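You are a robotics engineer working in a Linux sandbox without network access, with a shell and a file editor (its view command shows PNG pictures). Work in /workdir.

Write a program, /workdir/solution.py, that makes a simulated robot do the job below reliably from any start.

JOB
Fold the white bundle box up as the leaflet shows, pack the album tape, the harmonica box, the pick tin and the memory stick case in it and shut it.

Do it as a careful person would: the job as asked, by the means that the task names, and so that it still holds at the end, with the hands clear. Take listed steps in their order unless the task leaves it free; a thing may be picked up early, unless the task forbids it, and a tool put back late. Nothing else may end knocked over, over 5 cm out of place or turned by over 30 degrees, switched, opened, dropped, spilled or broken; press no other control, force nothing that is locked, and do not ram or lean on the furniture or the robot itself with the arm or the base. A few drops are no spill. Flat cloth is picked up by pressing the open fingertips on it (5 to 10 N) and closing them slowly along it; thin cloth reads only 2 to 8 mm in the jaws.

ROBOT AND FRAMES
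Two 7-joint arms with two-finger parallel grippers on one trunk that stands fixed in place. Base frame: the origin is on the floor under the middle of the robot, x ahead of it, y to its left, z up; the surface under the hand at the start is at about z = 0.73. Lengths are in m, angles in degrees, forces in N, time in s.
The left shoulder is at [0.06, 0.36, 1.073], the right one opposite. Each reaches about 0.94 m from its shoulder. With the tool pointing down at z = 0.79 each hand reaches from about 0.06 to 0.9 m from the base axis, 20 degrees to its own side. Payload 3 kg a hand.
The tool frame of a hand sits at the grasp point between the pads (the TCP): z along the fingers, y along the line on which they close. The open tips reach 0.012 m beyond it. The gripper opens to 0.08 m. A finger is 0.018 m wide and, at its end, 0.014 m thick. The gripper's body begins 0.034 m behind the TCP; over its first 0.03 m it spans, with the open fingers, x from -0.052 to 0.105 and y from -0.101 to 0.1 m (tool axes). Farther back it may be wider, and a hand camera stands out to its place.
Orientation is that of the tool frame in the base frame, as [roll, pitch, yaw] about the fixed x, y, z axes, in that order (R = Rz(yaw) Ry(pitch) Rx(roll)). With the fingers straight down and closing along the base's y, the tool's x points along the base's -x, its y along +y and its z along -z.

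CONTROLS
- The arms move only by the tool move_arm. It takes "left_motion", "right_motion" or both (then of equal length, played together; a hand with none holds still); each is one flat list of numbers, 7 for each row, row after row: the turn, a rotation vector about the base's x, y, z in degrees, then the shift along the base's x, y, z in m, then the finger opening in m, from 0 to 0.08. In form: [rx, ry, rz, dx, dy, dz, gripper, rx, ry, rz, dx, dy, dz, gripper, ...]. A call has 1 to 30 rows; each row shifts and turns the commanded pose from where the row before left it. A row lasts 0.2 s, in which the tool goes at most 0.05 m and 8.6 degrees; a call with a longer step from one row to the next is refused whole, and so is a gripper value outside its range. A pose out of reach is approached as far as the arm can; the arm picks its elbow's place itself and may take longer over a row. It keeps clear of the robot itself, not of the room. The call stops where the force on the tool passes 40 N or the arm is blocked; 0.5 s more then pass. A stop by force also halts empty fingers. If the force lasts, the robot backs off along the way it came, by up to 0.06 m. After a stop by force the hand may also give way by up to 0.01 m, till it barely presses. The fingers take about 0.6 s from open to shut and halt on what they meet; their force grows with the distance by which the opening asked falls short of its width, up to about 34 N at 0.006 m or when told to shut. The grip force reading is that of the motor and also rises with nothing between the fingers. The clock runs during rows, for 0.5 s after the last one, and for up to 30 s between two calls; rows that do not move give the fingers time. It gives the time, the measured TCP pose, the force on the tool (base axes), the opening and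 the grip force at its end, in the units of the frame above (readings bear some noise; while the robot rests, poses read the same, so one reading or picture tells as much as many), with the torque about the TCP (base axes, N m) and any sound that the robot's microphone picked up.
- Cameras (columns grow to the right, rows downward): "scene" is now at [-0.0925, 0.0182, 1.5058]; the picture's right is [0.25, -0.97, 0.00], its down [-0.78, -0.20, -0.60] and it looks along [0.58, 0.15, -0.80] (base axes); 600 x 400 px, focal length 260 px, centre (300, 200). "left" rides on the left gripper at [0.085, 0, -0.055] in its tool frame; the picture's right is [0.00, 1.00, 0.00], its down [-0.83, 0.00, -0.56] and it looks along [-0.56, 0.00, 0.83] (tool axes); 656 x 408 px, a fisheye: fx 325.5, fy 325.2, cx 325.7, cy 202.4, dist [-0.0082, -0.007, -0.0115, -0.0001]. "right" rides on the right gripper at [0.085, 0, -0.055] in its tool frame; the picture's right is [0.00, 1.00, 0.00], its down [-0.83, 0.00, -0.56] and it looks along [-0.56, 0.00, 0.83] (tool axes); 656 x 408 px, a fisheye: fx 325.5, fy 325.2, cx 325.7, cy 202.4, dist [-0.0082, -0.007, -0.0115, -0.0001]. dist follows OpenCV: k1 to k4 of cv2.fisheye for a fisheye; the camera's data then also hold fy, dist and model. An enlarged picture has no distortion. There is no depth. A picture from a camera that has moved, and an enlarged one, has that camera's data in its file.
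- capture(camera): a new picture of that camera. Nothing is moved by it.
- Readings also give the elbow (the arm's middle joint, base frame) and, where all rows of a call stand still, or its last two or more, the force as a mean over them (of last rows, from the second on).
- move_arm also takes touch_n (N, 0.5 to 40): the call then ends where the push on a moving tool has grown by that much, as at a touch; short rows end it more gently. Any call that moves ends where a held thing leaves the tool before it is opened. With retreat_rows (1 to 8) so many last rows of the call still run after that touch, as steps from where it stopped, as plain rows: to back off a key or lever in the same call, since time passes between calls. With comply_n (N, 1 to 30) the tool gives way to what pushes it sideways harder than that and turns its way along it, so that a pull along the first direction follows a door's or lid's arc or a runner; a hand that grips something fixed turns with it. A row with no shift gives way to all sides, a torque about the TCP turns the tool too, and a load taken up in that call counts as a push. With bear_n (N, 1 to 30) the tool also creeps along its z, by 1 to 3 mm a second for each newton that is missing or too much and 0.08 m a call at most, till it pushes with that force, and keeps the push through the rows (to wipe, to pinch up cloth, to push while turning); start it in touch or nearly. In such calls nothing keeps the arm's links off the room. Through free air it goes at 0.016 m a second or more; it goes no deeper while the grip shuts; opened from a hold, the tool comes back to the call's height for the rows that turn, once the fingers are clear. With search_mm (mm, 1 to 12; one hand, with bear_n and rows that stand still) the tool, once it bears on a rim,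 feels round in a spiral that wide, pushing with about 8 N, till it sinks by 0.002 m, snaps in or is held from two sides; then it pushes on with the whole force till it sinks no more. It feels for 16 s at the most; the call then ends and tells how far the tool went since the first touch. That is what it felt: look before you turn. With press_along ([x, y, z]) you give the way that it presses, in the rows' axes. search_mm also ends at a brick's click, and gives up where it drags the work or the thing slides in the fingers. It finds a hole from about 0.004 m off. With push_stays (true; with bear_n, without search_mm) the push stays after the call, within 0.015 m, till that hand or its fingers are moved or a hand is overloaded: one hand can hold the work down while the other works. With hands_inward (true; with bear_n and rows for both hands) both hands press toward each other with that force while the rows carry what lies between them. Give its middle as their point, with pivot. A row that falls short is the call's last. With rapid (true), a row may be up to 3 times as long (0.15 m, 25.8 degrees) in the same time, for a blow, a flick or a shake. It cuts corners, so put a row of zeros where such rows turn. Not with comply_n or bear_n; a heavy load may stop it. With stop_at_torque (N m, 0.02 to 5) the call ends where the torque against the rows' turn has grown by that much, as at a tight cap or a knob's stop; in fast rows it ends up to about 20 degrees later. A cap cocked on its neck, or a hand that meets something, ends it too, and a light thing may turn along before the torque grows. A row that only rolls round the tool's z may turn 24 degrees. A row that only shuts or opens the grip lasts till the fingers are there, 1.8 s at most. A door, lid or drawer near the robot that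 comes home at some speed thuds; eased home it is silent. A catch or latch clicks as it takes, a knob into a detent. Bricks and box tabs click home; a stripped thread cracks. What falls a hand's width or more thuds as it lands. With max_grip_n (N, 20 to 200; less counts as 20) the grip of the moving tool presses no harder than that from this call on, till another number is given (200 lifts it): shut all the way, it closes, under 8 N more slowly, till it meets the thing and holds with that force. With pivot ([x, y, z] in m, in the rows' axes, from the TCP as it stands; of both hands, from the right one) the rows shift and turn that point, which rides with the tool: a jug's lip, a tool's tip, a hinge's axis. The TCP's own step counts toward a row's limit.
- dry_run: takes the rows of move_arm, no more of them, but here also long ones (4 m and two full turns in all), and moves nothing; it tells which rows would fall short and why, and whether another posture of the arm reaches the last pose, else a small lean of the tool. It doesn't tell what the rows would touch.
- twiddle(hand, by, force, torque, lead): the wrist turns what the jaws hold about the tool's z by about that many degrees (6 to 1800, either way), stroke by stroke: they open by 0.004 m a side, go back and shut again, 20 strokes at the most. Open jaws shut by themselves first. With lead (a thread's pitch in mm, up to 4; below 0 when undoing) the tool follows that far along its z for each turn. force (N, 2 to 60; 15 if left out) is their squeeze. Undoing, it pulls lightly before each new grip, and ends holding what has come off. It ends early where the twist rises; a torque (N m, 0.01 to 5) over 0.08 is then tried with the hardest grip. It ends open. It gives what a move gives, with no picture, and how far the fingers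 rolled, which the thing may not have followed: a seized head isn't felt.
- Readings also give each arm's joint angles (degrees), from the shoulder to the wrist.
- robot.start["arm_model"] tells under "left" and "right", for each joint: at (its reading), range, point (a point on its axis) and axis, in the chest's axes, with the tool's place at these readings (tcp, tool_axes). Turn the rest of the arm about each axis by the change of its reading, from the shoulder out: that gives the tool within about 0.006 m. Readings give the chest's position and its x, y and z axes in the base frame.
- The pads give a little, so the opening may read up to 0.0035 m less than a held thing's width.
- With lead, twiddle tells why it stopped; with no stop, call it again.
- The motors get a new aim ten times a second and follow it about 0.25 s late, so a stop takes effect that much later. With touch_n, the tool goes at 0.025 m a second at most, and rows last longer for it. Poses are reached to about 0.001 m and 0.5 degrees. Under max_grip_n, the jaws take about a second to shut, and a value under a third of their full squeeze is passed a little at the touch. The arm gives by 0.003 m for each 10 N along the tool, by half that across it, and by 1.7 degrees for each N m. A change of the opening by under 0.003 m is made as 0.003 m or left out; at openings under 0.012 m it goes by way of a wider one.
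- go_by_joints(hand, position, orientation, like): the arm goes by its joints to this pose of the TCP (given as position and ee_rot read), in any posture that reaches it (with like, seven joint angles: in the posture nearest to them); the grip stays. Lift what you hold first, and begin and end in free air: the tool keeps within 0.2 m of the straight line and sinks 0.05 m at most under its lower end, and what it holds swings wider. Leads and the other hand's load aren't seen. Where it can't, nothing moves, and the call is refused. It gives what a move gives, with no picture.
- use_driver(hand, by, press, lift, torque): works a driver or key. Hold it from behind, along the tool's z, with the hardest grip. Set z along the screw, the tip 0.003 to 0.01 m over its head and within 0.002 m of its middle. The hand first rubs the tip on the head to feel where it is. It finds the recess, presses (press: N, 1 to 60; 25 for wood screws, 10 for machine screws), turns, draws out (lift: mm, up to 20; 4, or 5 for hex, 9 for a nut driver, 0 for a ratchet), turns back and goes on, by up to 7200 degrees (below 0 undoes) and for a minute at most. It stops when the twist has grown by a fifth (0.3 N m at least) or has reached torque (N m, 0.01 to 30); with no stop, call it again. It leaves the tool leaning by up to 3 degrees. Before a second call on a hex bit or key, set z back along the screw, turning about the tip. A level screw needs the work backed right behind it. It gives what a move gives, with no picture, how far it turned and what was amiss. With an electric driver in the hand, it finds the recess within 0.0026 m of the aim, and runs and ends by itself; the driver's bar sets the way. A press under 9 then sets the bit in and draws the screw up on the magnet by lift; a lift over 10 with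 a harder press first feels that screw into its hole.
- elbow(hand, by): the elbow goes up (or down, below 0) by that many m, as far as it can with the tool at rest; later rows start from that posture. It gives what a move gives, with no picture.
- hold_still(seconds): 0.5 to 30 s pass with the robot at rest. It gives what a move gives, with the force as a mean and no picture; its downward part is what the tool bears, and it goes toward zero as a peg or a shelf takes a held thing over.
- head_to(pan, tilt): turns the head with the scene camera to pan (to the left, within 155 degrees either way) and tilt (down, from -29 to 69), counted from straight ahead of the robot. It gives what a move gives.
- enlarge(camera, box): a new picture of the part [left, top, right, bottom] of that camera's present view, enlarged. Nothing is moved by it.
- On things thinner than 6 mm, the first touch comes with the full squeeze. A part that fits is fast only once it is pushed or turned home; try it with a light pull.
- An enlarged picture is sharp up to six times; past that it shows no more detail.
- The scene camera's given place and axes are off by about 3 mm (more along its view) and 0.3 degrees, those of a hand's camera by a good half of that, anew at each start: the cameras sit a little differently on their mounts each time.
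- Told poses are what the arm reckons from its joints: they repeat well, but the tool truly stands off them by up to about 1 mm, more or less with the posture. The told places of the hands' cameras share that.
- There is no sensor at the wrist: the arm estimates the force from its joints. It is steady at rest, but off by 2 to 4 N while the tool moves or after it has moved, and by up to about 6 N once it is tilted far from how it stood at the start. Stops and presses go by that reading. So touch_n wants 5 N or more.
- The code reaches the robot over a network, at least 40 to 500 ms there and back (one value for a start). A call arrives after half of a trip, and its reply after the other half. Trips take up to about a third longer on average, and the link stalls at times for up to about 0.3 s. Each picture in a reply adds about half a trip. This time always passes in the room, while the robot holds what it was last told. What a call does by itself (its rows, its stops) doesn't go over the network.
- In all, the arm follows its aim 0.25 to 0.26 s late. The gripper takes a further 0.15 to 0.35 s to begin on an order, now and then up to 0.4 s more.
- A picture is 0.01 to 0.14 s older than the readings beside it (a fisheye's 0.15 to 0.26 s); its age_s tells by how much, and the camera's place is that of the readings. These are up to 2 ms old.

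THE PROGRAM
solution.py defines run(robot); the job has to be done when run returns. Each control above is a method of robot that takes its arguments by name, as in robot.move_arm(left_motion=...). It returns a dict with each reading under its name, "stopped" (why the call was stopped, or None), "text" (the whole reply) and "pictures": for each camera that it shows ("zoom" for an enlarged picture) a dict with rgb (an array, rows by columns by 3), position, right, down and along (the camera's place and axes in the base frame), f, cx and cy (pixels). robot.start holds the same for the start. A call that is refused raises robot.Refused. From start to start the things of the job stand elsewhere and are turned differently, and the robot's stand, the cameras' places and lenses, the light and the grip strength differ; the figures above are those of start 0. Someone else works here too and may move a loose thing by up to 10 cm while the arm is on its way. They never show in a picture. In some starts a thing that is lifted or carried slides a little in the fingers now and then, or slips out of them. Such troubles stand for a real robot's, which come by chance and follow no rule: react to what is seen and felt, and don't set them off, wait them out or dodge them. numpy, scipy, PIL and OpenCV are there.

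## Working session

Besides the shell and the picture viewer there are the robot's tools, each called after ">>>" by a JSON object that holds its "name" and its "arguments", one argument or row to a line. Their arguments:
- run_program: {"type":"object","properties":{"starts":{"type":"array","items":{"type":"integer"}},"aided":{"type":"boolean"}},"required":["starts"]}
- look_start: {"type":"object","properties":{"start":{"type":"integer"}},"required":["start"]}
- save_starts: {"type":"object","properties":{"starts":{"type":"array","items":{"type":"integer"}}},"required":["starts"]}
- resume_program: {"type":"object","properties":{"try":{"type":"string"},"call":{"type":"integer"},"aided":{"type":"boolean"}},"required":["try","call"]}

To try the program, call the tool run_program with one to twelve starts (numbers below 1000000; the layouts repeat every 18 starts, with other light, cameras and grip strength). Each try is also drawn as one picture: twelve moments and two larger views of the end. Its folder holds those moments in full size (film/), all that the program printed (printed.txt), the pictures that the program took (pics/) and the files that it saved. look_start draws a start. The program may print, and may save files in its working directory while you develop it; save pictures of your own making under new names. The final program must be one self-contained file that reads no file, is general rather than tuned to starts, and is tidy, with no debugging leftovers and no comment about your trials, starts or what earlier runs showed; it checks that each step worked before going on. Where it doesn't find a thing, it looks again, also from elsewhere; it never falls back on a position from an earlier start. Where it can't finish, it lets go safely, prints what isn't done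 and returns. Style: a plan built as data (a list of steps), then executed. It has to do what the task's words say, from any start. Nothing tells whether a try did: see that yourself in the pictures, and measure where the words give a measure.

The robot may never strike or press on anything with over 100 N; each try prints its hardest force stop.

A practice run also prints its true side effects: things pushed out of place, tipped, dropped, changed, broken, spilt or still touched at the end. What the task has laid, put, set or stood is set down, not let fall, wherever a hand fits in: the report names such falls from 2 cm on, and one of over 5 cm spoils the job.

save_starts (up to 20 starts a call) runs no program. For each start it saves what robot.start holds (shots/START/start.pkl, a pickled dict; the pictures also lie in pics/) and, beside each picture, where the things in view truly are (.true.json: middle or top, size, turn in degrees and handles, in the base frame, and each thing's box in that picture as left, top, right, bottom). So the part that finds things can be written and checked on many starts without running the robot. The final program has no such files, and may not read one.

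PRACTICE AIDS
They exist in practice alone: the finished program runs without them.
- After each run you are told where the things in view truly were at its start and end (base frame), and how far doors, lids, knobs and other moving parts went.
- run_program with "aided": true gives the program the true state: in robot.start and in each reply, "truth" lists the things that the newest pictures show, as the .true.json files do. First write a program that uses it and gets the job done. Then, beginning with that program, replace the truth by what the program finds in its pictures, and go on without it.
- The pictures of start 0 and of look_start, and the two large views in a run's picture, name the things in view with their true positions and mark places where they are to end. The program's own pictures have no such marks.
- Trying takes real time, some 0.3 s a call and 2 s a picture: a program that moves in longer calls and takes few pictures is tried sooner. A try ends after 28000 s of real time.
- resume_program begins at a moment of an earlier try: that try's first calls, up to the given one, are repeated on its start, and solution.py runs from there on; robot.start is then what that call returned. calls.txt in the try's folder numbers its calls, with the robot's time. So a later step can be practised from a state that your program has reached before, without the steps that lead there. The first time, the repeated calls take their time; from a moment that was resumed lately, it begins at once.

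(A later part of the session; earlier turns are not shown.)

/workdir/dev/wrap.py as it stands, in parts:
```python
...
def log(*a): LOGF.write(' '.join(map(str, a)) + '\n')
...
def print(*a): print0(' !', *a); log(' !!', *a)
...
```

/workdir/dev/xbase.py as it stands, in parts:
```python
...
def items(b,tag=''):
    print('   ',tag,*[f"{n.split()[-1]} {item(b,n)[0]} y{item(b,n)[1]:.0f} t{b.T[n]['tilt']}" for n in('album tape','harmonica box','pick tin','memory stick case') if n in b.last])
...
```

>>> {"name": "run_program", "arguments": {
  "starts": [112,4,22,25,19],
  "aided": true
}}

```text
start 112: the program ran to its end; ended at 149 s after 94 calls; force stops 0; side effects: none; picture: runs/124_start112/film.png
truly, at the start (base frame, m): white bundle box middle [0.462, 0.224, 0.731], turned 17.0 degrees; album tape middle [0.536, -0.065, 0.773], turned -78.0 degrees; white bundle box inside top [0.461, 0.226, 0.733], turned 17.0 degrees; harmonica box middle [0.448, -0.083, 0.751], turned -78.0 degrees; pick tin middle [0.354, -0.051, 0.748], turned -78.0 degrees; memory stick case middle [0.373, -0.144, 0.747], turned -78.0 degrees; box leaflet middle [0.741, 0.329, 0.863], turned -90.0 degrees; white bundle box right side middle [0.588, 0.264, 0.731], turned to 0.0 degrees (shut 90.0, open 0.0); white bundle box right back ear middle [0.554, 0.37, 0.731], turned to 0.0 degrees (shut 90.0, open 0.0); white bundle box back wall middle [0.428, 0.331, 0.731], turned to -0.0 degrees (shut 90.0, open 0.0); white bundle box right front ear middle [0.621, 0.156, 0.731], turned to -0.0 degrees (shut 90.0, open 0.0); white bundle box right lid wing middle [0.511, 0.473, 0.731], turned to 0.0 degrees (shut 90.0, open 0.0); white bundle box front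 wall middle [0.495, 0.117, 0.731], turned to -0.0 degrees (shut 90.0, open 0.0); white bundle box lid middle [0.396, 0.433, 0.731], turned to 0.0 degrees (shut 90.0, open 0.0); white bundle box wall top middle [0.504, 0.089, 0.731], turned to -0.0 degrees (shut 90.0, open 0.0); bundle goods board middle [0.443, -0.084, 0.742], turned -78.0 degrees
truly, at the end (base frame, m): white bundle box middle [0.412, 0.279, 0.732], turned 4.0 degrees; album tape middle [0.536, -0.065, 0.773], turned -78.0 degrees; white bundle box inside top [0.412, 0.281, 0.733], turned 4.0 degrees; harmonica box middle [0.448, -0.083, 0.751], turned -78.0 degrees; pick tin middle [0.354, -0.051, 0.748], turned -78.0 degrees; memory stick case middle [0.373, -0.144, 0.747], turned -78.0 degrees; white bundle box right side middle [0.523, 0.286, 0.757], turned to 79.8 degrees (shut 90.0, open 0.0); white bundle box left side middle [0.303, 0.272, 0.757], turned to 83.1 degrees (shut 90.0, open 0.0); white bundle box right back ear middle [0.516, 0.398, 0.757], turned to -0.9 degrees (shut 90.0, open 0.0); white bundle box left front ear middle [0.308, 0.16, 0.757], turned to -4.6 degrees (shut 90.0, open 0.0); white bundle box right front ear middle [0.531, 0.174, 0.757], turned to -0.9 degrees (shut 90.0, open 0.0); white bundle box left back ear middle [0.296, 0.383, 0.757], turned to -0.2 degrees (shut 90.0, open 0.0); white bundle box front wall middle [0.42, 0.167, 0.732], turned to 0.1 degrees (shut 90.0, open 0.0); box leaflet middle [0.741, 0.329, 0.863], turned -90.0 degrees; white bundle box back wall middle [0.405, 0.391, 0.732], turned to -0.0 degrees (shut 90.0, open 0.0); white bundle box wall top middle [0.422, 0.138, 0.732], turned to 0.2 degrees (shut 90.0, open 0.0)
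truly, parts that move: white bundle box right side turns from 90 (shut) to 0 (open) degrees: 0 at the start, 0 to 137.3 on the way, 79.8 at the end; white bundle box right back ear turns from 90 (shut) to 0 (open) degrees: 0 at the start, -4.1 to 0 on the way, -0.9 at the end; white bundle box back wall turns from 90 (shut) to 0 (open) degrees: -0 at the start, -0 to 0.8 on the way, -0 at the end; white bundle box right front ear turns from 90 (shut) to 0 (open) degrees: -0 at the start, -4 to -0 on the way, -0.9 at the end; white bundle box right lid wing turns from 90 (shut) to 0 (open) degrees: 0 at the start, 0 to 1.1 on the way, 1.1 at the end; white bundle box front wall turns from 90 (shut) to 0 (open) degrees: -0 at the start, -0 to 0.1 on the way, 0.1 at the end; white bundle box lid turns from 90 (shut) to 0 (open) degrees: 0 at the start, -0.1 to 0.1 on the way, -0 at the end; white bundle box wall top turns from 90 (shut) to 0 (open) degrees: -0 at the start, -0 to 0.2 on the way, 0.2 at the end
END ns=83 fs=80 nfe=-5 ffe=-1 nbe=-0 fbe=-1 front=0 top=0 inner=0 back=-0 lid=-0 nw=0 fw=1

start 4: the program ran to its end; ended at 153 s after 94 calls; force stops 0; side effects: none; picture: runs/124_start4/film.png
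truly, at the start (base frame, m): white bundle box middle [0.462, 0.224, 0.731], turned 17.0 degrees; album tape middle [0.536, -0.065, 0.773], turned -78.0 degrees; white bundle box inside top [0.461, 0.226, 0.733], turned 17.0 degrees; harmonica box middle [0.448, -0.083, 0.751], turned -78.0 degrees; pick tin middle [0.354, -0.051, 0.748], turned -78.0 degrees; memory stick case middle [0.373, -0.144, 0.747], turned -78.0 degrees; white bundle box right back ear middle [0.554, 0.37, 0.731], turned to 0.0 degrees (shut 90.0, open 0.0); white bundle box right side middle [0.588, 0.264, 0.731], turned to 0.0 degrees (shut 90.0, open 0.0); box leaflet middle [0.741, 0.329, 0.863], turned -90.0 degrees; white bundle box back wall middle [0.428, 0.331, 0.731], turned to -0.0 degrees (shut 90.0, open 0.0); white bundle box right lid wing middle [0.511, 0.473, 0.731], turned to 0.0 degrees (shut 90.0, open 0.0); white bundle box lid middle [0.396, 0.433, 0.731], turned to 0.0 degrees (shut 90.0, open 0.0); white bundle box right front ear middle [0.621, 0.156, 0.731], turned to -0.0 degrees (shut 90.0, open 0.0); white bundle box front wall middle [0.495, 0.117, 0.731], turned to -0.0 degrees (shut 90.0, open 0.0); white bundle box left back ear middle [0.302, 0.291, 0.731], turned to 0.0 degrees (shut 90.0, open 0.0); white bundle box wall top middle [0.504, 0.089, 0.731], turned to -0.0 degrees (shut 90.0, open 0.0)
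truly, at the end (base frame, m): white bundle box middle [0.415, 0.28, 0.732], turned 4.0 degrees; album tape middle [0.536, -0.065, 0.773], turned -78.0 degrees; white bundle box inside top [0.414, 0.282, 0.733], turned 4.0 degrees; harmonica box middle [0.448, -0.083, 0.751], turned -78.0 degrees; pick tin middle [0.354, -0.051, 0.748], turned -78.0 degrees; memory stick case middle [0.373, -0.144, 0.747], turned -78.0 degrees; white bundle box right side middle [0.525, 0.287, 0.757], turned to 80.1 degrees (shut 90.0, open 0.0); white bundle box left side middle [0.305, 0.273, 0.757], turned to 83.3 degrees (shut 90.0, open 0.0); white bundle box right back ear middle [0.519, 0.398, 0.757], turned to -0.9 degrees (shut 90.0, open 0.0); white bundle box left front ear middle [0.312, 0.161, 0.757], turned to -0.4 degrees (shut 90.0, open 0.0); white bundle box right front ear middle [0.533, 0.175, 0.757], turned to -0.9 degrees (shut 90.0, open 0.0); white bundle box left back ear middle [0.298, 0.385, 0.757], turned to -0.6 degrees (shut 90.0, open 0.0); box leaflet middle [0.741, 0.329, 0.863], turned -90.0 degrees; white bundle box front wall middle [0.421, 0.168, 0.732], turned to 0.1 degrees (shut 90.0, open 0.0); white bundle box back wall middle [0.408, 0.392, 0.732], turned to -0.0 degrees (shut 90.0, open 0.0); white bundle box wall top middle [0.423, 0.139, 0.732], turned to 0.2 degrees (shut 90.0, open 0.0)
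truly, parts that move: white bundle box right back ear turns from 90 (shut) to 0 (open) degrees: 0 at the start, -4.5 to 0 on the way, -0.9 at the end; white bundle box right side turns from 90 (shut) to 0 (open) degrees: 0 at the start, 0 to 137.5 on the way, 80.1 at the end; white bundle box back wall turns from 90 (shut) to 0 (open) degrees: -0 at the start, -0.1 to 0.7 on the way, -0 at the end; white bundle box right lid wing turns from 90 (shut) to 0 (open) degrees: 0 at the start, 0 to 1 on the way, 1 at the end; white bundle box lid turns from 90 (shut) to 0 (open) degrees: 0 at the start, 0 to 0.1 on the way, -0 at the end; white bundle box right front ear turns from 90 (shut) to 0 (open) degrees: -0 at the start, -4.3 to -0 on the way, -0.9 at the end; white bundle box front wall turns from 90 (shut) to 0 (open) degrees: -0 at the start, -0 to 0.2 on the way, 0.1 at the end; white bundle box left back ear turns from 90 (shut) to 0 (open) degrees: 0 at the start, -14.7 to 0.1 on the way, -0.6 at the end
END ns=83 fs=80 nfe=-0 ffe=-1 nbe=-1 fbe=-1 front=0 top=0 inner=-0 back=-0 lid=-0 nw=0 fw=1

start 22: the program ran to its end; ended at 174 s after 113 calls; force stops 1, the hardest at 40 N; side effects: none; picture: runs/124_start22/film.png
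truly, at the start (base frame, m): white bundle box middle [0.462, 0.224, 0.731], turned 17.0 degrees; album tape middle [0.536, -0.065, 0.773], turned -78.0 degrees; white bundle box inside top [0.461, 0.226, 0.733], turned 17.0 degrees; harmonica box middle [0.448, -0.083, 0.751], turned -78.0 degrees; pick tin middle [0.354, -0.051, 0.748], turned -78.0 degrees; memory stick case middle [0.373, -0.144, 0.747], turned -78.0 degrees; box leaflet middle [0.741, 0.329, 0.863], turned -90.0 degrees; white bundle box right side middle [0.588, 0.264, 0.731], turned to 0.0 degrees (shut 90.0, open 0.0); white bundle box right back ear middle [0.554, 0.37, 0.731], turned to 0.0 degrees (shut 90.0, open 0.0); bundle goods board middle [0.443, -0.084, 0.742], turned -78.0 degrees; white bundle box back wall middle [0.428, 0.331, 0.731], turned to -0.0 degrees (shut 90.0, open 0.0); white bundle box right front ear middle [0.621, 0.156, 0.731], turned to -0.0 degrees (shut 90.0, open 0.0); white bundle box front wall middle [0.495, 0.117, 0.731], turned to -0.0 degrees (shut 90.0, open 0.0); white bundle box right lid wing middle [0.511, 0.473, 0.731], turned to 0.0 degrees (shut 90.0, open 0.0); white bundle box wall top middle [0.504, 0.089, 0.731], turned to -0.0 degrees (shut 90.0, open 0.0); white bundle box inner wall middle [0.513, 0.062, 0.731], turned to -0.0 degrees (shut 90.0, open 0.0)
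truly, at the end (base frame, m): white bundle box middle [0.4, 0.279, 0.732], turned 5.0 degrees; album tape middle [0.536, -0.065, 0.773], turned -78.0 degrees; white bundle box inside top [0.4, 0.28, 0.733], turned 5.0 degrees; harmonica box middle [0.448, -0.083, 0.751], turned -78.0 degrees; pick tin middle [0.354, -0.051, 0.748], turned -78.0 degrees; memory stick case middle [0.373, -0.144, 0.747], turned -78.0 degrees; white bundle box right side middle [0.512, 0.288, 0.757], turned to 77.9 degrees (shut 90.0, open 0.0); white bundle box left side middle [0.291, 0.27, 0.757], turned to 81.9 degrees (shut 90.0, open 0.0); white bundle box right back ear middle [0.503, 0.399, 0.756], turned to -0.0 degrees (shut 90.0, open 0.0); white bundle box left front ear middle [0.299, 0.157, 0.757], turned to -0.6 degrees (shut 90.0, open 0.0); white bundle box right front ear middle [0.521, 0.175, 0.756], turned to -0.0 degrees (shut 90.0, open 0.0); white bundle box left back ear middle [0.281, 0.381, 0.757], turned to -0.5 degrees (shut 90.0, open 0.0); white bundle box front wall middle [0.409, 0.167, 0.732], turned to 0.1 degrees (shut 90.0, open 0.0); white bundle box back wall middle [0.391, 0.39, 0.732], turned to -0.0 degrees (shut 90.0, open 0.0); box leaflet middle [0.741, 0.329, 0.863], turned -90.0 degrees; white bundle box wall top middle [0.412, 0.138, 0.732], turned to 0.1 degrees (shut 90.0, open 0.0)
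truly, parts that move: white bundle box right side turns from 90 (shut) to 0 (open) degrees: 0 at the start, 0 to 134.2 on the way, 77.9 at the end; white bundle box right back ear turns from 90 (shut) to 0 (open) degrees: 0 at the start, 0 to 0 on the way, -0 at the end; white bundle box back wall turns from 90 (shut) to 0 (open) degrees: -0 at the start, -0 to 0.7 on the way, -0 at the end; white bundle box right front ear turns from 90 (shut) to 0 (open) degrees: -0 at the start, -0 to -0 on the way, -0 at the end; white bundle box front wall turns from 90 (shut) to 0 (open) degrees: -0 at the start, -0 to 0.1 on the way, 0.1 at the end; white bundle box right lid wing turns from 90 (shut) to 0 (open) degrees: 0 at the start, 0 to 1.1 on the way, 1 at the end; white bundle box wall top turns from 90 (shut) to 0 (open) degrees: -0 at the start, -0 to 0.1 on the way, 0.1 at the end; white bundle box inner wall turns from 90 (shut) to 0 (open) degrees: -0 at the start, -0 to -0 on the way, -0 at the end
 ! start the near side's crease: the card has sprung back
END ns=82 fs=78 nfe=-1 ffe=-0 nbe=-0 fbe=-0 front=0 top=0 inner=-0 back=-0 lid=-0 nw=0 fw=1 flap=0

start 25: the program ran to its end; ended at 159 s after 93 calls; force stops 0; side effects: none; picture: runs/124_start25/film.png
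truly, at the start (base frame, m): white bundle box middle [0.458, 0.266, 0.731], turned -11.0 degrees; album tape middle [0.531, -0.107, 0.773], turned -95.0 degrees; white bundle box inside top [0.458, 0.268, 0.733], turned -11.0 degrees; harmonica box middle [0.441, -0.098, 0.751], turned -95.0 degrees; pick tin middle [0.361, -0.041, 0.748], turned -95.0 degrees; memory stick case middle [0.352, -0.135, 0.747], turned -95.0 degrees; white bundle box right side middle [0.587, 0.242, 0.731], turned to 0.0 degrees (shut 90.0, open 0.0); white bundle box back wall middle [0.479, 0.377, 0.731], turned to -0.0 degrees (shut 90.0, open 0.0); bundle goods board middle [0.436, -0.098, 0.742], turned -95.0 degrees; white bundle box front wall middle [0.437, 0.156, 0.731], turned to -0.0 degrees (shut 90.0, open 0.0); white bundle box right back ear middle [0.608, 0.351, 0.731], turned to 0.0 degrees (shut 90.0, open 0.0); white bundle box wall top middle [0.431, 0.128, 0.731], turned to -0.0 degrees (shut 90.0, open 0.0); white bundle box right front ear middle [0.566, 0.131, 0.731], turned to -0.0 degrees (shut 90.0, open 0.0); box leaflet middle [0.748, 0.263, 0.863], turned -91.0 degrees; white bundle box left side middle [0.328, 0.291, 0.731], turned to 0.0 degrees (shut 90.0, open 0.0); white bundle box inner wall middle [0.426, 0.1, 0.731], turned to -0.0 degrees (shut 90.0, open 0.0)
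truly, at the end (base frame, m): white bundle box middle [0.414, 0.258, 0.732], turned 1.0 degrees; album tape middle [0.531, -0.107, 0.773], turned -95.0 degrees; white bundle box inside top [0.414, 0.26, 0.733], turned 1.0 degrees; harmonica box middle [0.441, -0.098, 0.751], turned -95.0 degrees; pick tin middle [0.361, -0.041, 0.748], turned -95.0 degrees; memory stick case middle [0.352, -0.135, 0.747], turned -95.0 degrees; white bundle box right side middle [0.525, 0.261, 0.757], turned to 79.1 degrees (shut 90.0, open 0.0); white bundle box left side middle [0.305, 0.256, 0.757], turned to 83.1 degrees (shut 90.0, open 0.0); white bundle box right back ear middle [0.523, 0.372, 0.756], turned to -0.6 degrees (shut 90.0, open 0.0); white bundle box left front ear middle [0.307, 0.143, 0.757], turned to -0.3 degrees (shut 90.0, open 0.0); white bundle box right front ear middle [0.529, 0.148, 0.756], turned to -1.3 degrees (shut 90.0, open 0.0); white bundle box left back ear middle [0.302, 0.367, 0.757], turned to -0.2 degrees (shut 90.0, open 0.0); white bundle box front wall middle [0.417, 0.146, 0.732], turned to 0.1 degrees (shut 90.0, open 0.0); box leaflet middle [0.748, 0.263, 0.863], turned -91.0 degrees; white bundle box back wall middle [0.412, 0.37, 0.732], turned to -0.0 degrees (shut 90.0, open 0.0); white bundle box wall top middle [0.417, 0.117, 0.732], turned to 0.1 degrees (shut 90.0, open 0.0)
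truly, parts that move: white bundle box right side turns from 90 (shut) to 0 (open) degrees: 0 at the start, 0 to 135.8 on the way, 79.1 at the end; white bundle box back wall turns from 90 (shut) to 0 (open) degrees: -0 at the start, -0 to 0.7 on the way, -0 at the end; white bundle box front wall turns from 90 (shut) to 0 (open) degrees: -0 at the start, -0 to 0.3 on the way, 0.1 at the end; white bundle box right back ear turns from 90 (shut) to 0 (open) degrees: 0 at the start, -2 to 0 on the way, -0.6 at the end; white bundle box wall top turns from 90 (shut) to 0 (open) degrees: -0 at the start, -0 to 0.2 on the way, 0.1 at the end; white bundle box right front ear turns from 90 (shut) to 0 (open) degrees: -0 at the start, -1.9 to -0 on the way, -1.3 at the end; white bundle box left side turns from 90 (shut) to 0 (open) degrees: 0 at the start, 0 to 142.5 on the way, 83.1 at the end; white bundle box inner wall turns from 90 (shut) to 0 (open) degrees: -0 at the start, -0 to -0 on the way, -0 at the end
END ns=83 fs=79 nfe=-0 ffe=-1 nbe=-0 fbe=-1 front=0 top=0 inner=-0 back=-0 lid=0 nw=0 fw=1

start 19: the program ran to its end; ended at 146 s after 93 calls; force stops 0; side effects: none; picture: runs/124_start19/film.png
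truly, at the start (base frame, m): white bundle box middle [0.453, 0.217, 0.731], turned 16.0 degrees; album tape middle [0.547, -0.146, 0.773], turned -92.0 degrees; white bundle box inside top [0.453, 0.219, 0.733], turned 16.0 degrees; harmonica box middle [0.457, -0.143, 0.751], turned -92.0 degrees; pick tin middle [0.374, -0.091, 0.748], turned -92.0 degrees; memory stick case middle [0.371, -0.186, 0.747], turned -92.0 degrees; white bundle box right side middle [0.58, 0.254, 0.731], turned to 0.0 degrees (shut 90.0, open 0.0); white bundle box back wall middle [0.422, 0.325, 0.731], turned to -0.0 degrees (shut 90.0, open 0.0); bundle goods board middle [0.452, -0.143, 0.742], turned -92.0 degrees; white bundle box right back ear middle [0.549, 0.361, 0.731], turned to 0.0 degrees (shut 90.0, open 0.0); white bundle box front wall middle [0.485, 0.109, 0.731], turned to -0.0 degrees (shut 90.0, open 0.0); white bundle box right front ear middle [0.612, 0.146, 0.731], turned to -0.0 degrees (shut 90.0, open 0.0); white bundle box wall top middle [0.493, 0.082, 0.731], turned to -0.0 degrees (shut 90.0, open 0.0); white bundle box left side middle [0.327, 0.18, 0.731], turned to 0.0 degrees (shut 90.0, open 0.0); white bundle box inner wall middle [0.501, 0.054, 0.731], turned to -0.0 degrees (shut 90.0, open 0.0); white bundle box left back ear middle [0.295, 0.287, 0.731], turned to 0.0 degrees (shut 90.0, open 0.0)
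truly, at the end (base frame, m): white bundle box middle [0.437, 0.201, 0.731], turned 1.0 degrees; album tape middle [0.547, -0.146, 0.773], turned -92.0 degrees; white bundle box inside top [0.437, 0.203, 0.733], turned 1.0 degrees; harmonica box middle [0.457, -0.143, 0.751], turned -92.0 degrees; pick tin middle [0.374, -0.091, 0.748], turned -92.0 degrees; memory stick case middle [0.371, -0.186, 0.747], turned -92.0 degrees; white bundle box right side middle [0.548, 0.204, 0.757], turned to 79.5 degrees (shut 90.0, open 0.0); white bundle box left side middle [0.327, 0.199, 0.757], turned to 82.6 degrees (shut 90.0, open 0.0); white bundle box right back ear middle [0.546, 0.316, 0.756], turned to -1.1 degrees (shut 90.0, open 0.0); white bundle box left front ear middle [0.329, 0.086, 0.757], turned to -0.3 degrees (shut 90.0, open 0.0); white bundle box right front ear middle [0.551, 0.091, 0.756], turned to -1.1 degrees (shut 90.0, open 0.0); white bundle box left back ear middle [0.324, 0.31, 0.757], turned to -0.2 degrees (shut 90.0, open 0.0); white bundle box front wall middle [0.439, 0.089, 0.732], turned to 0.0 degrees (shut 90.0, open 0.0); box leaflet middle [0.773, 0.246, 0.863], turned -92.0 degrees; white bundle box back wall middle [0.434, 0.314, 0.731], turned to -0.0 degrees (shut 90.0, open 0.0); white bundle box wall top middle [0.44, 0.06, 0.732], turned to 0.2 degrees (shut 90.0, open 0.0)
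truly, parts that move: white bundle box right side turns from 90 (shut) to 0 (open) degrees: 0 at the start, 0 to 136.8 on the way, 79.5 at the end; white bundle box back wall turns from 90 (shut) to 0 (open) degrees: -0 at the start, -0 to 0.7 on the way, -0 at the end; white bundle box right back ear turns from 90 (shut) to 0 (open) degrees: 0 at the start, -3.4 to 0 on the way, -1.1 at the end; white bundle box front wall turns from 90 (shut) to 0 (open) degrees: -0 at the start, -0 to 0.1 on the way, 0 at the end; white bundle box right front ear turns from 90 (shut) to 0 (open) degrees: -0 at the start, -3.3 to -0 on the way, -1.1 at the end; white bundle box wall top turns from 90 (shut) to 0 (open) degrees: -0 at the start, -0 to 0.2 on the way, 0.2 at the end; white bundle box left side turns from 90 (shut) to 0 (open) degrees: 0 at the start, 0 to 141.9 on the way, 82.6 at the end; white bundle box inner wall turns from 90 (shut) to 0 (open) degrees: -0 at the start, -0 to -0 on the way, -0 at the end
END ns=83 fs=80 nfe=-0 ffe=-1 nbe=-0 fbe=-1 front=0 top=0 inner=-0 back=-0 lid=-0 nw=0 fw=0
```

```bash
cd /workdir/runs; awk '/== 5 /,/== 6 /' 124_start22/log.txt | cut -c1-260; echo; awk '/== 5 /,/== 6 /' 124_start4/log.txt | cut -c1-260
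```

```text
== 5 start the near side's crease (call 55)
   56 move t74.0 l p[137.1  72.   46.6] f[ 0.3 -0.1  0.3] g80.2/0 r p[-135.4   49.7   45.1] f[ 0.2 -0.6  1.2] g74.1/0 
   57 move t75.3 l p[134.8  71.9  21. ] f[-0.3 -0.2  0. ] g80.2/0 r p[-132.8   50.1   20.4] f[0.3 0.1 0.1] g74.1/0 
   58 move t76.6 l p[127.7  71.9  17.9] f[ 1.7 -0.6  0.5] g80.2/0 r p[-125.9   49.8   16.8] f[-0.6 -0.1 -0.1] g74.1/0 
   59 move t77.9 l p[127.5  72.1  15.7] f[ 0.8 -0.4  1. ] g80.2/0 r p[-125.1   50.    14. ] f[-0.1  1.1  2.1] g74.1/0 
   60 move t79.3 l p[121.4  73.3  15.7] f[ 3.6 -1.   0.3] g80.2/0 r p[-121.9   50.2   13.8] f[-5.9 -1.3  4.1] g75.2/3 
   61 move t81.0 l p[120.8  72.9  14.6] f[8.5 1.4 8.3] g80.2/0 r p[-121.5   50.2   13.7] f[-8.7  0.3  4.1] g76.0/5 
   62 move t83.6 l p[120.9  72.8  14.7] f[9.  1.  8.4] g80.2/0 r p[-120.2   50.6   22.8] f[-13.2  -0.6  -1.4] g77.5/7 
   63 move t85.2 l p[122.8  72.8  14.8] f[15.4  1.5  6.3] g80.2/1 r p[-117.4   50.3   27.6] f[-16.9  -0.7  -1.2] g78.3/9 
   64 move t86.9 l p[123.6  72.8  15.1] f[18.   1.4  5.8] g80.2/1 r p[-115.4   50.5   33.7] f[-20.2  -0.9  -0.3] g79.0/11 
   65 move t88.3 l p[124.5  73.   14.7] f[19.5  1.5  4.5] g80.2/0 r p[-108.8   50.9   41.3] f[-14.6  -0.2   3.8] g77.5/8 
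   66 move t90.6 l p[120.3  72.7  15.1] f[7.6 1.5 5.4] g80.2/0 r p[-120.8   49.8   31.5] f[-1.3  0.4  0. ] g74.9/1 
   67 move t92.4 l p[121.8  71.6  16. ] f[0.4 0.1 0.4] g80.2/0 r p[-123.4   50.    32.5] f[ 1.5  0.2 -0.5] g73.7/0 
   68 move t94.0 l p[137.2  72.1  24.5] f[-0.2  0.3 -0.1] g80.2/0 r p[-134.5   50.1   27.5] f[0.7 0.2 0.1] g73.7/0 
   69 move t94.9 l p[136.9  72.5  56.1] f[ 0.9  0.9 -0.8] g80.2/0 r p[-134.1   50.    54.9] f[ 1.   0.  -1.2] g73.7/0 
   70 move t96.9 l p[136.8  72.2  56.2] f[ 0.7  1.6 -1.2] g80.2/0 r p[-138.1 -124.5   62.4] f[ 1.  -0.5 -1. ] g59.7/0 
   LOOK n125-0 d0.3 3s 73 err -1.2 0.6 yaw 3.6/4 ns=0~5/13
 !! start the near side's crease: the card has sprung back
   74 move t102.7 l p[137.2  71.9  46.1] f[0.4 0.4 0.1] g80.2/0 r p[-134.8   50.8   45.9] f[-0.2 -0.6  0.2] g73.7/0 
   75 move t104.0 l p[135.3  71.8  21.7] f[-0.1  0.5  0.8] g80.2/0 r p[-132.8   50.3   20.9] f[-0.4 -0.8 -0.7] g73.7/0 
   76 move t105.2 l p[127.6  72.1  18.1] f[ 1.1  0.1 -0.2] g80.2/0 r p[-125.3   50.1   16.7] f[-0.2 -0.2 -1. ] g73.7/0 
   77 move t106.5 l p[127.6  72.   15.8] f[2.  1.4 2.4] g80.2/0 r p[-124.6   51.    13.6] f[ 0.   0.2 -0.7] g73.7/0 
   78 move t107.9 l p[121.9  72.2  16.3] f[ 4.  -0.1  1. ] g80.2/0 r p[-120.    50.8   14. ] f[-4.2  0.5  0.2] g74.5/2 
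   79 move t109.5 l p[121.6  72.2  14.5] f[ 8.4 -0.   9.5] g80.2/0 r p[-119.2   51.2   14.2] f[-11.1  -0.8   1.6] g76.0/5 
   80 move t111.6 l p[121.6  72.1  14.5] f[ 8.5 -0.3  9.5] g80.2/0 r p[-115.1   51.3   25.4] f[-10.2   1.6   0.2] g76.0/5 
   81 move t113.3 l p[121.6  72.1  14.5] f[ 8.5 -0.3  9.4] g80.2/0 r p[-111.6   51.1   31.4] f[-10.7   1.3   2.2] g76.4/6 
   82 move t114.9 l p[121.6  72.1  14.5] f[ 8.7 -0.4  9.5] g80.2/0 r p[-106.1   51.5   38.3] f[-10.9  -0.7   3.4] g76.4/6 
   83 move t116.5 l p[121.6  72.1  14.5] f[ 8.6 -0.2  9.3] g80.2/0 r p[-103.4   51.6   41.1] f[-11.   -1.5   4.9] g76.0/6 
   84 move t119.2 l p[120.7  72.3  14.9] f[7.6 0.1 6.9] g80.2/0 r p[-123.1   49.7   29.7] f[0.7 0.5 0.7] g73.7/0 
   STRAY 84 right False [-4.2 -0.5 -2.8] 1
   85 move t120.5 l p[122.2  72.3  15.8] f[0.1 0.7 0. ] g79.8/0 r p[-126.4   50.5   30.2] f[1.1 0.1 0.5] g73.7/0 
   STRAY 85 right False [-4.1  0.2 -2.3] 1
   86 move t122.1 l p[137.5  72.6  23.3] f[-0.4  0.1 -1.5] g80.2/0 r p[-138.7   49.6   24.5] f[1.9 1.  0.2] g73.7/0 
   STRAY 86 right False [-4.3 -0.6 -3. ] 2
   87 move t123.1 l p[137.6  72.6  55.3] f[ 0.5  0.1 -1.2] g80.2/0 r p[-138.7   49.6   53.2] f[0.4 0.2 0.2] g73.7/0 
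   STRAY 87 right False [-4.3 -0.6 -2.3] 0
   88 move t125.0 l p[137.8  72.7  55.2] f[ 0.8  0.1 -0.6] g80.2/0 r p[-142.7 -125.2   60. ] f[ 0.   0.5 -1.2] g59.7/0 
   STRAY 88 right False [-5.2 -0.5 -2.5] 1
   LOOK n136-0 d0.3 0s 91 err -0.9 -0.1 yaw 3.9/4 ns=23~2/23
== 6 turn the hands (call 91)

== 5 start the near side's crease (call 54)
   55 move t76.2 l p[136.9  73.2  46.2] f[-0.7 -0.5 -0.2] g79.5/0 r p[-135.4   49.8   45.1] f[-1.5 -0.2 -0.1] g73.1/0 
   56 move t77.5 l p[134.2  72.9  21.2] f[-0.5  0.7  1. ] g79.5/0 r p[-132.8   50.4   21.1] f[1.  0.3 0.9] g73.1/0 
   57 move t78.9 l p[127.4  72.7  17.9] f[ 1.   1.8 -0.3] g79.5/0 r p[-125.1   49.9   16.8] f[-2.9 -0.7  0.6] g73.1/0 
   58 move t80.2 l p[127.5  72.4  15.6] f[0.1 0.5 1.1] g79.5/0 r p[-125.1   50.    14.7] f[-1.2 -1.5  3.5] g73.1/0 
   59 move t81.8 l p[121.1  73.1  16.4] f[ 3.8 -0.4 -0.2] g80.0/2 r p[-120.    50.3   14.8] f[-7.9 -0.2  3.1] g73.7/2 
   60 move t83.5 l p[121.3  72.7  14.1] f[10.1  0.7  7. ] g80.0/2 r p[-119.2   50.6   14.7] f[-14.8  -1.2   3.4] g74.8/6 
   61 move t85.7 l p[121.5  72.6  14.3] f[10.9  0.6  7.3] g80.0/2 r p[-118.2   50.8   23. ] f[-18.   -0.2   0.3] g75.4/8 
   62 move t87.5 l p[122.8  73.2  14.3] f[14.4  0.6  7.1] g80.0/2 r p[-116.4   51.1   29.2] f[-20.2   0.4  -0.8] g75.7/9 
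   63 move t89.2 l p[123.   73.2  14.4] f[15.2  0.3  7. ] g80.0/2 r p[-115.4   51.3   34.8] f[-20.9  -0.6  -1.3] g75.7/10 
   64 move t90.7 l p[123.2  73.2  14. ] f[14.9  0.3  6. ] g80.0/1 r p[-109.4   51.1   41.5] f[-14.4   0.3   3.4] g75.1/6 
   65 move t92.9 l p[118.9  73.4  14.5] f[5.5 0.  2.5] g80.0/2 r p[-120.   49.   32.] f[-3.3  0.2  0.5] g73.4/1 
   66 move t94.2 l p[121.6  73.1  16.2] f[-1.4  0.7 -0.6] g79.5/0 r p[-122.4   49.8   32.8] f[ 1.1  0.4 -0.2] g73.1/0 
   67 move t96.0 l p[137.2  73.5  25. ] f[-1.4 -0.  -1.6] g79.5/0 r p[-134.8   49.9   27.5] f[ 0.6 -0.1  0.7] g73.1/0 
   68 move t97.1 l p[136.9  73.5  56. ] f[ 0.4 -0.2  0.3] g79.5/0 r p[-134.7   49.1   55.6] f[-1.7  1.   0.1] g73.1/0 
   69 move t99.1 l p[137.1  73.4  55.8] f[ 0.2  0.4 -0.4] g79.5/0 r p[-138.2 -125.7   62.5] f[-0.8  0.9  1. ] g59.4/0 
   LOOK n88-0 d0.3 3s 72 err 0.0 -0.6 yaw 3.2/3 ns=12~3/12
== 6 turn the hands (call 72)
```

```bash
cd /workdir/runs; grep -n "stopped" 124_start22/log.txt | cut -c1-330; grep -n "LOOK\|==" 124_start22/log.txt | cut -c1-200; for r in 112 25 19; do grep "LOOK" 124_start$r/log.txt | cut -c1-120; done
```

```text
10:   9 move t11.3 l p[ 69.9 162.6  17.5] f[-0.9 -0.6  0.8] g0.0/17 r p[ -20.6 -104.8   14.9] f[ 0.9 -1.7  0.2] g0.4/0 stopped in row 4 (right hand): the force on the tool passed its limit at 40 N (the readings are from after the stop); the commanded pose is now the measured one
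1:== 0 find the blank and the goods (call 0)
6:== 1 lay the blank square (call 3)
8:   LOOK n222-0 d0.3 1s 7 err 0.2 0.6 yaw 17.6/17
17:   LOOK n244-1 d0.3 1s 16 err 0.8 -0.1 yaw 6.9/7
23:   LOOK n231-0 d0.3 0s 23 err 0.5 0.4 yaw 3.8/4
24:== 2 calibrate the cameras (call 23)
30:== 3 reach the sides (call 33)
36:== 4 start the far side's crease (call 38)
51:   LOOK n151-0 d0.6 0s 55 err -0.8 0.1 yaw 3.5/3 fs=9~1/8
52:== 5 start the near side's crease (call 55)
68:   LOOK n125-0 d0.3 3s 73 err -1.2 0.6 yaw 3.6/4 ns=0~5/13
90:   LOOK n136-0 d0.3 0s 91 err -0.9 -0.1 yaw 3.9/4 ns=23~2/23
91:== 6 turn the hands (call 91)
94:== 7 raise the far side (call 92)
105:   LOOK n198-0 d0.6 1s 101 err -0.7 -0.1 yaw 4.2/4 fs=79~0/78
106:== 8 raise the near side (call 101)
116:   LOOK n230-0 d0.4 0s 110 err -0.2 -1.1 yaw 4.8/5 ns=81~0/82
   LOOK n242-0 d0.3 0s 7 err -0.5 -1.0 yaw 17.5/17
   LOOK n241-0 d0.3 0s 15 err 0.2 -1.0 yaw 5.0/5
   LOOK n217-0 d0.3 1s 22 err -0.4 -0.9 yaw 2.9/3
   LOOK n129-0 d0.7 1s 54 err 0.1 -0.3 yaw 3.0/3 fs=18~2/17
   LOOK n119-0 d0.3 0s 72 err -0.0 1.4 yaw 3.2/3 ns=10~3/13
   LOOK n173-0 d0.5 1s 82 err 1.6 0.4 yaw 3.2/3 fs=81~0/80
   LOOK n174-0 d0.4 0s 91 err 2.1 -0.4 yaw 3.8/4 ns=80~0/83 (nfe 0/-5)
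   LOOK n270-0 d0.3 0s 7 err 1.2 -0.3 yaw -10.9/-11
   LOOK n251-0 d0.3 0s 14 err 1.7 -1.2 yaw -2.4/-2
   LOOK n258-0 d0.3 1s 21 err 1.8 -0.5 yaw 0.3/0
   LOOK n153-0 d0.7 0s 53 err -0.7 -1.4 yaw 0.6/1 fs=8~1/8
   LOOK n127-0 d0.3 3s 71 err -0.1 -1.2 yaw 0.5/0 ns=6~3/10
   LOOK n220-0 d0.5 0s 81 err 2.4 -0.6 yaw 0.8/1 (ns 6/10) fs=81~0/79
   LOOK n185-0 d0.4 0s 90 err 1.3 -0.8 yaw 1.3/1 ns=81~0/83
   LOOK n260-0 d0.3 0s 7 err -1.3 -0.8 yaw 16.2/16
   LOOK n272-0 d0.4 0s 14 err -1.5 -1.1 yaw 3.7/4
   LOOK n279-0 d0.4 1s 21 err -1.6 -1.4 yaw 1.5/1
   LOOK n188-0 d0.6 1s 53 err -0.1 -0.8 yaw 1.3/1 fs=17~1/17
   LOOK n188-0 d0.3 0s 71 err -0.1 -0.5 yaw 1.1/1 ns=14~1/13
   LOOK n224-0 d0.4 0s 81 err 0.5 -0.2 yaw 1.1/1 fs=80~0/80
   LOOK n276-0 d0.4 1s 90 err -0.2 0.1 yaw 1.3/1 ns=82~0/83
```

```bash
cd /workdir/runs; sed -n 6,23p 124_start22/log.txt | cut -c1-200; echo; sed -n 6,16p 124_start4/log.txt | cut -c1-200; grep -h "limit at" 1[0-2][0-9]_start*/log.txt | wc -l; python3 - <<'E'
import glob,re,collections
c=collections.Counter(); n=collections.Counter()
for f in sorted(glob.glob('/workdir/runs/1[012][0-9]_start*/log.txt')):
    step=None
    for l in open(f):
        if l.startswith('=='): step=l.split('(call')[0].strip(); n[step]+=1
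        if 'limit at' in l: c[step, re.search(r'\((\w+) hand\)',l)[1]]+=1
for k,v in sorted(c.items(),key=lambda kv:int(kv[0][0].split()[1])): print(k,v,'of',n[k[0]])
E
```

```text
== 1 lay the blank square (call 3)
   4 move t6.9 l p[ 69.6 162.1 144.9] f[-0.1 -0.5  1. ] g0.0/17 r p[ -19.7 -104.8  142.1] f[-0.1 -0.9 -0.3] g0.0/17 
   LOOK n222-0 d0.3 1s 7 err 0.2 0.6 yaw 17.6/17
   8 move t9.8 l p[ 70.2 161.8  26.7] f[ 0.4 -0.1 -0.6] g0.0/17 r p[ -19.8 -104.8   23.9] f[ 0.9 -0.9  0. ] g0.0/18 
   9 move t11.3 l p[ 69.9 162.6  17.5] f[-0.9 -0.6  0.8] g0.0/17 r p[ -20.6 -104.8   14.9] f[ 0.9 -1.7  0.2] g0.4/0 stopped in row 4 (right hand): the force on the tool passed its limit at 40 N (the r
   10 move t12.6 l p[ 70.1 162.4  16.7] f[-3.6  2.3  8.3] g0.0/17 r p[ -20.4 -105.    14.7] f[-3.3 -3.1  6.9] g0.0/0 
   MOVED 11 white bundle box [-17.  25.   1.] -6.0
   11 move t16.5 l p[ 77.  184.9  16.9] f[ 0.2 -4.4  8.2] g0.0/17 r p[-50.  -65.5  14.6] f[ 2.3 -2.   7.8] g0.0/0 
   MOVED 12 white bundle box [-16.  21.   0.] -5.0
   12 move t20.1 l p[ 81.3 203.5  16.8] f[-0.5 -4.8  8.1] g0.0/17 r p[-76.4 -28.9  14.6] f[ 3.  -4.5  9.3] g0.0/0 
   13 move t21.7 l p[ 70.1 161.5 144.6] f[-0.2  0.1 -0.8] g0.0/17 r p[ -20.7 -105.2  142.9] f[-0.2  0.4  0. ] g0.0/0 
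   LOOK n244-1 d0.3 1s 16 err 0.8 -0.1 yaw 6.9/7
   17 move t24.6 l p[ 70.8 161.7  26. ] f[ 0.   0.4 -1.1] g0.0/16 r p[ -19.2 -104.7   24.7] f[ 1.1  0.3 -0.7] g0.0/0 
   18 move t26.1 l p[ 70.7 161.3  16.6] f[-2.  -1.5 10.6] g0.0/16 r p[ -19.9 -105.1   14.3] f[-0.7 -1.1  6.4] g0.0/0 
   MOVED 19 white bundle box [-10.   7.   0.] -3.0
   19 move t29.4 l p[ 69.9 165.9  16.8] f[ 0.6 -1.7  8.3] g0.0/16 r p[-41.3 -92.7  14.6] f[ 3.9 -3.6  5.7] g0.0/0 
   20 move t30.8 l p[ 70.5 161.9 143.8] f[ 0.3  0.3 -0.9] g0.0/16 r p[ -20.6 -105.3  142.9] f[ 0.7  0.3 -0.8] g0.0/0 
   LOOK n231-0 d0.3 0s 23 err 0.5 0.4 yaw 3.8/4

== 1 lay the blank square (call 3)
   4 move t7.1 l p[ 69.3 162.1 144.3] f[-0.1 -1.2  0.5] g0.0/24 r p[ -20.2 -104.8  141.6] f[-1.3  1.   0.2] g0.0/27 
   LOOK n238-0 d0.3 0s 7 err 1.0 -0.5 yaw 17.2/17
   8 move t10.4 l p[ 70.  162.3  26.6] f[-1.3  0.5  0.2] g0.0/24 r p[ -19.8 -105.3   24. ] f[-0.4  0.5  0.6] g0.0/27 
   9 move t12.0 l p[ 70.  162.   16.2] f[-2.1  0.1  9.6] g0.0/24 r p[ -19.4 -105.7   15. ] f[-0.1  0.3  9.7] g0.0/26 
   MOVED 10 white bundle box [-20.  27.   1.] -6.0
   10 move t15.9 l p[ 77.4 185.8  16.4] f[-1.4 -3.6  8.5] g0.0/24 r p[-48.3 -66.6  15.2] f[ 1.8 -3.7 10.2] g0.0/26 
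   MOVED 11 white bundle box [-17.  24.   0.] -6.0
   11 move t19.7 l p[ 82.6 204.9  16.1] f[-1.5 -2.7  8.7] g0.0/25 r p[-73.5 -30.1  15.2] f[ 2.  -5.4  9.9] g0.0/27 
   12 move t22.0 l p[ 71.  162.3 144.4] f[-0.9  0.1 -1.1] g0.0/24 r p[ -20.2 -105.7  142.6] f[-0.7  1.5  0.4] g0.0/26 
   LOOK n245-1 d0.3 1s 15 err 1.5 -0.7 yaw 5.1/5
70
('== 1 lay the blank square', 'left') 6 of 47
('== 1 lay the blank square', 'right') 4 of 47
('== 1 x', 'left') 2 of 1
('== 1 x', 'right') 5 of 1
("== 4 start the far side's crease", 'right') 4 of 50
('== 17 lock its tabs', 'left') 1 of 34
('== 25 raise the near wing', 'left') 5 of 33
('== 28 raise the back wall', 'left') 12 of 29
('== 31 pack the harmonica box', 'right') 1 of 32
('== 34 swing the lid over the box', 'left') 24 of 37
('== 34 swing the lid over the box', 'right') 3 of 37
('== 35 tuck the flap in and press the lid home', 'left') 3 of 30
```

```bash
cd /workdir/runs; python3 - <<'E'
import glob,re,collections
c=collections.defaultdict(list); n=collections.Counter()
for f in sorted(glob.glob('/workdir/runs/1[012][0-9]_start*/log.txt')):
    step=None; r=f.split('/')[3]
    for l in open(f):
        if l.startswith('=='): step=l.split('(call')[0].strip()
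        if 'limit at' in l: c[step, re.search(r'\((\w+) hand\)',l)[1]].append(r.replace('_start','_')+':'+re.search(r'limit at (\d+)',l)[1])
for k,v in sorted(c.items(),key=lambda kv:int(kv[0][0].split()[1])): print(k,' '.join(v))
E
for d in 119_start*; do echo $d $(grep -c "limit" $d/calls.txt) $(cat $d/printed.txt | tr '\n' '|' | cut -c1-200); done
```

```text
('== 1 lay the blank square', 'left') 110_19:40 110_19:40 110_19:40 110_19:40 110_19:40 110_19:40
('== 1 lay the blank square', 'right') 110_22:40 110_22:40 110_22:40 124_22:40
('== 1 x', 'left') 112_19:40 112_19:40
('== 1 x', 'right') 112_19:40 112_19:40 112_19:40 112_19:40 112_19:40
("== 4 start the far side's crease", 'right') 110_19:40 110_19:40 110_19:40 120_110:40
('== 17 lock its tabs', 'left') 121_114:40
('== 25 raise the near wing', 'left') 110_23:40 110_23:40 110_23:40 115_21:40 116_35:40
('== 28 raise the back wall', 'left') 109_2:40 109_2:40 109_2:40 109_2:40 109_2:40 109_2:40 109_2:40 109_2:40 109_2:40 109_2:40 109_2:40 109_2:40
('== 31 pack the harmonica box', 'right') 116_26:40
('== 34 swing the lid over the box', 'left') 101_8:54 101_8:54 101_8:54 101_8:48 101_8:48 101_8:48 101_8:48 101_8:48 101_8:48 106_8:45 106_8:45 106_8:45 106_8:40 106_8:40 106_8:40 107_8:47 107_8:47 107_8:47 107_8:44 107_8:44 107_8:44 107_8:40 107_8:40 107_8:40
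('== 34 swing the lid over the box', 'right') 106_8:40 106_8:40 106_8:40
('== 35 tuck the flap in and press the lid home', 'left') 103_8:40 103_8:40 103_8:40
119_start109 0 The box is folded, packed and shut.|
119_start110 0 start the near side's crease: the card has sprung back|start the near side's crease: the card has sprung back|start the near side's crease: the card has sprung back|raise the sides: could not start th
119_start111 0 pack the harmonica box: stopped in row 5 (right hand): the held thing left the tool; the commanded pose is now the measured one|The box is folded, packed and shut.|
119_start112 0 start the near side's crease: the card has sprung back|raise the near wing: the card has sprung back|raise the near wing: the card has sprung back|pack the album tape: stopped in row 10 (right hand):
119_start113 0 The box is folded, packed and shut.|
119_start114 0 The box is folded, packed and shut.|
119_start115 0 raise the near side: the card has sprung back|fold the lid's wings: the near side is not between the fingers|fold the lid's wings: the near side is not between the fingers|fold the lid's wings: the ne
119_start116 0 The box is folded, packed and shut.|
119_start118 0 The box is folded, packed and shut.|
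119_start120 0 The box is folded, packed and shut.|
```

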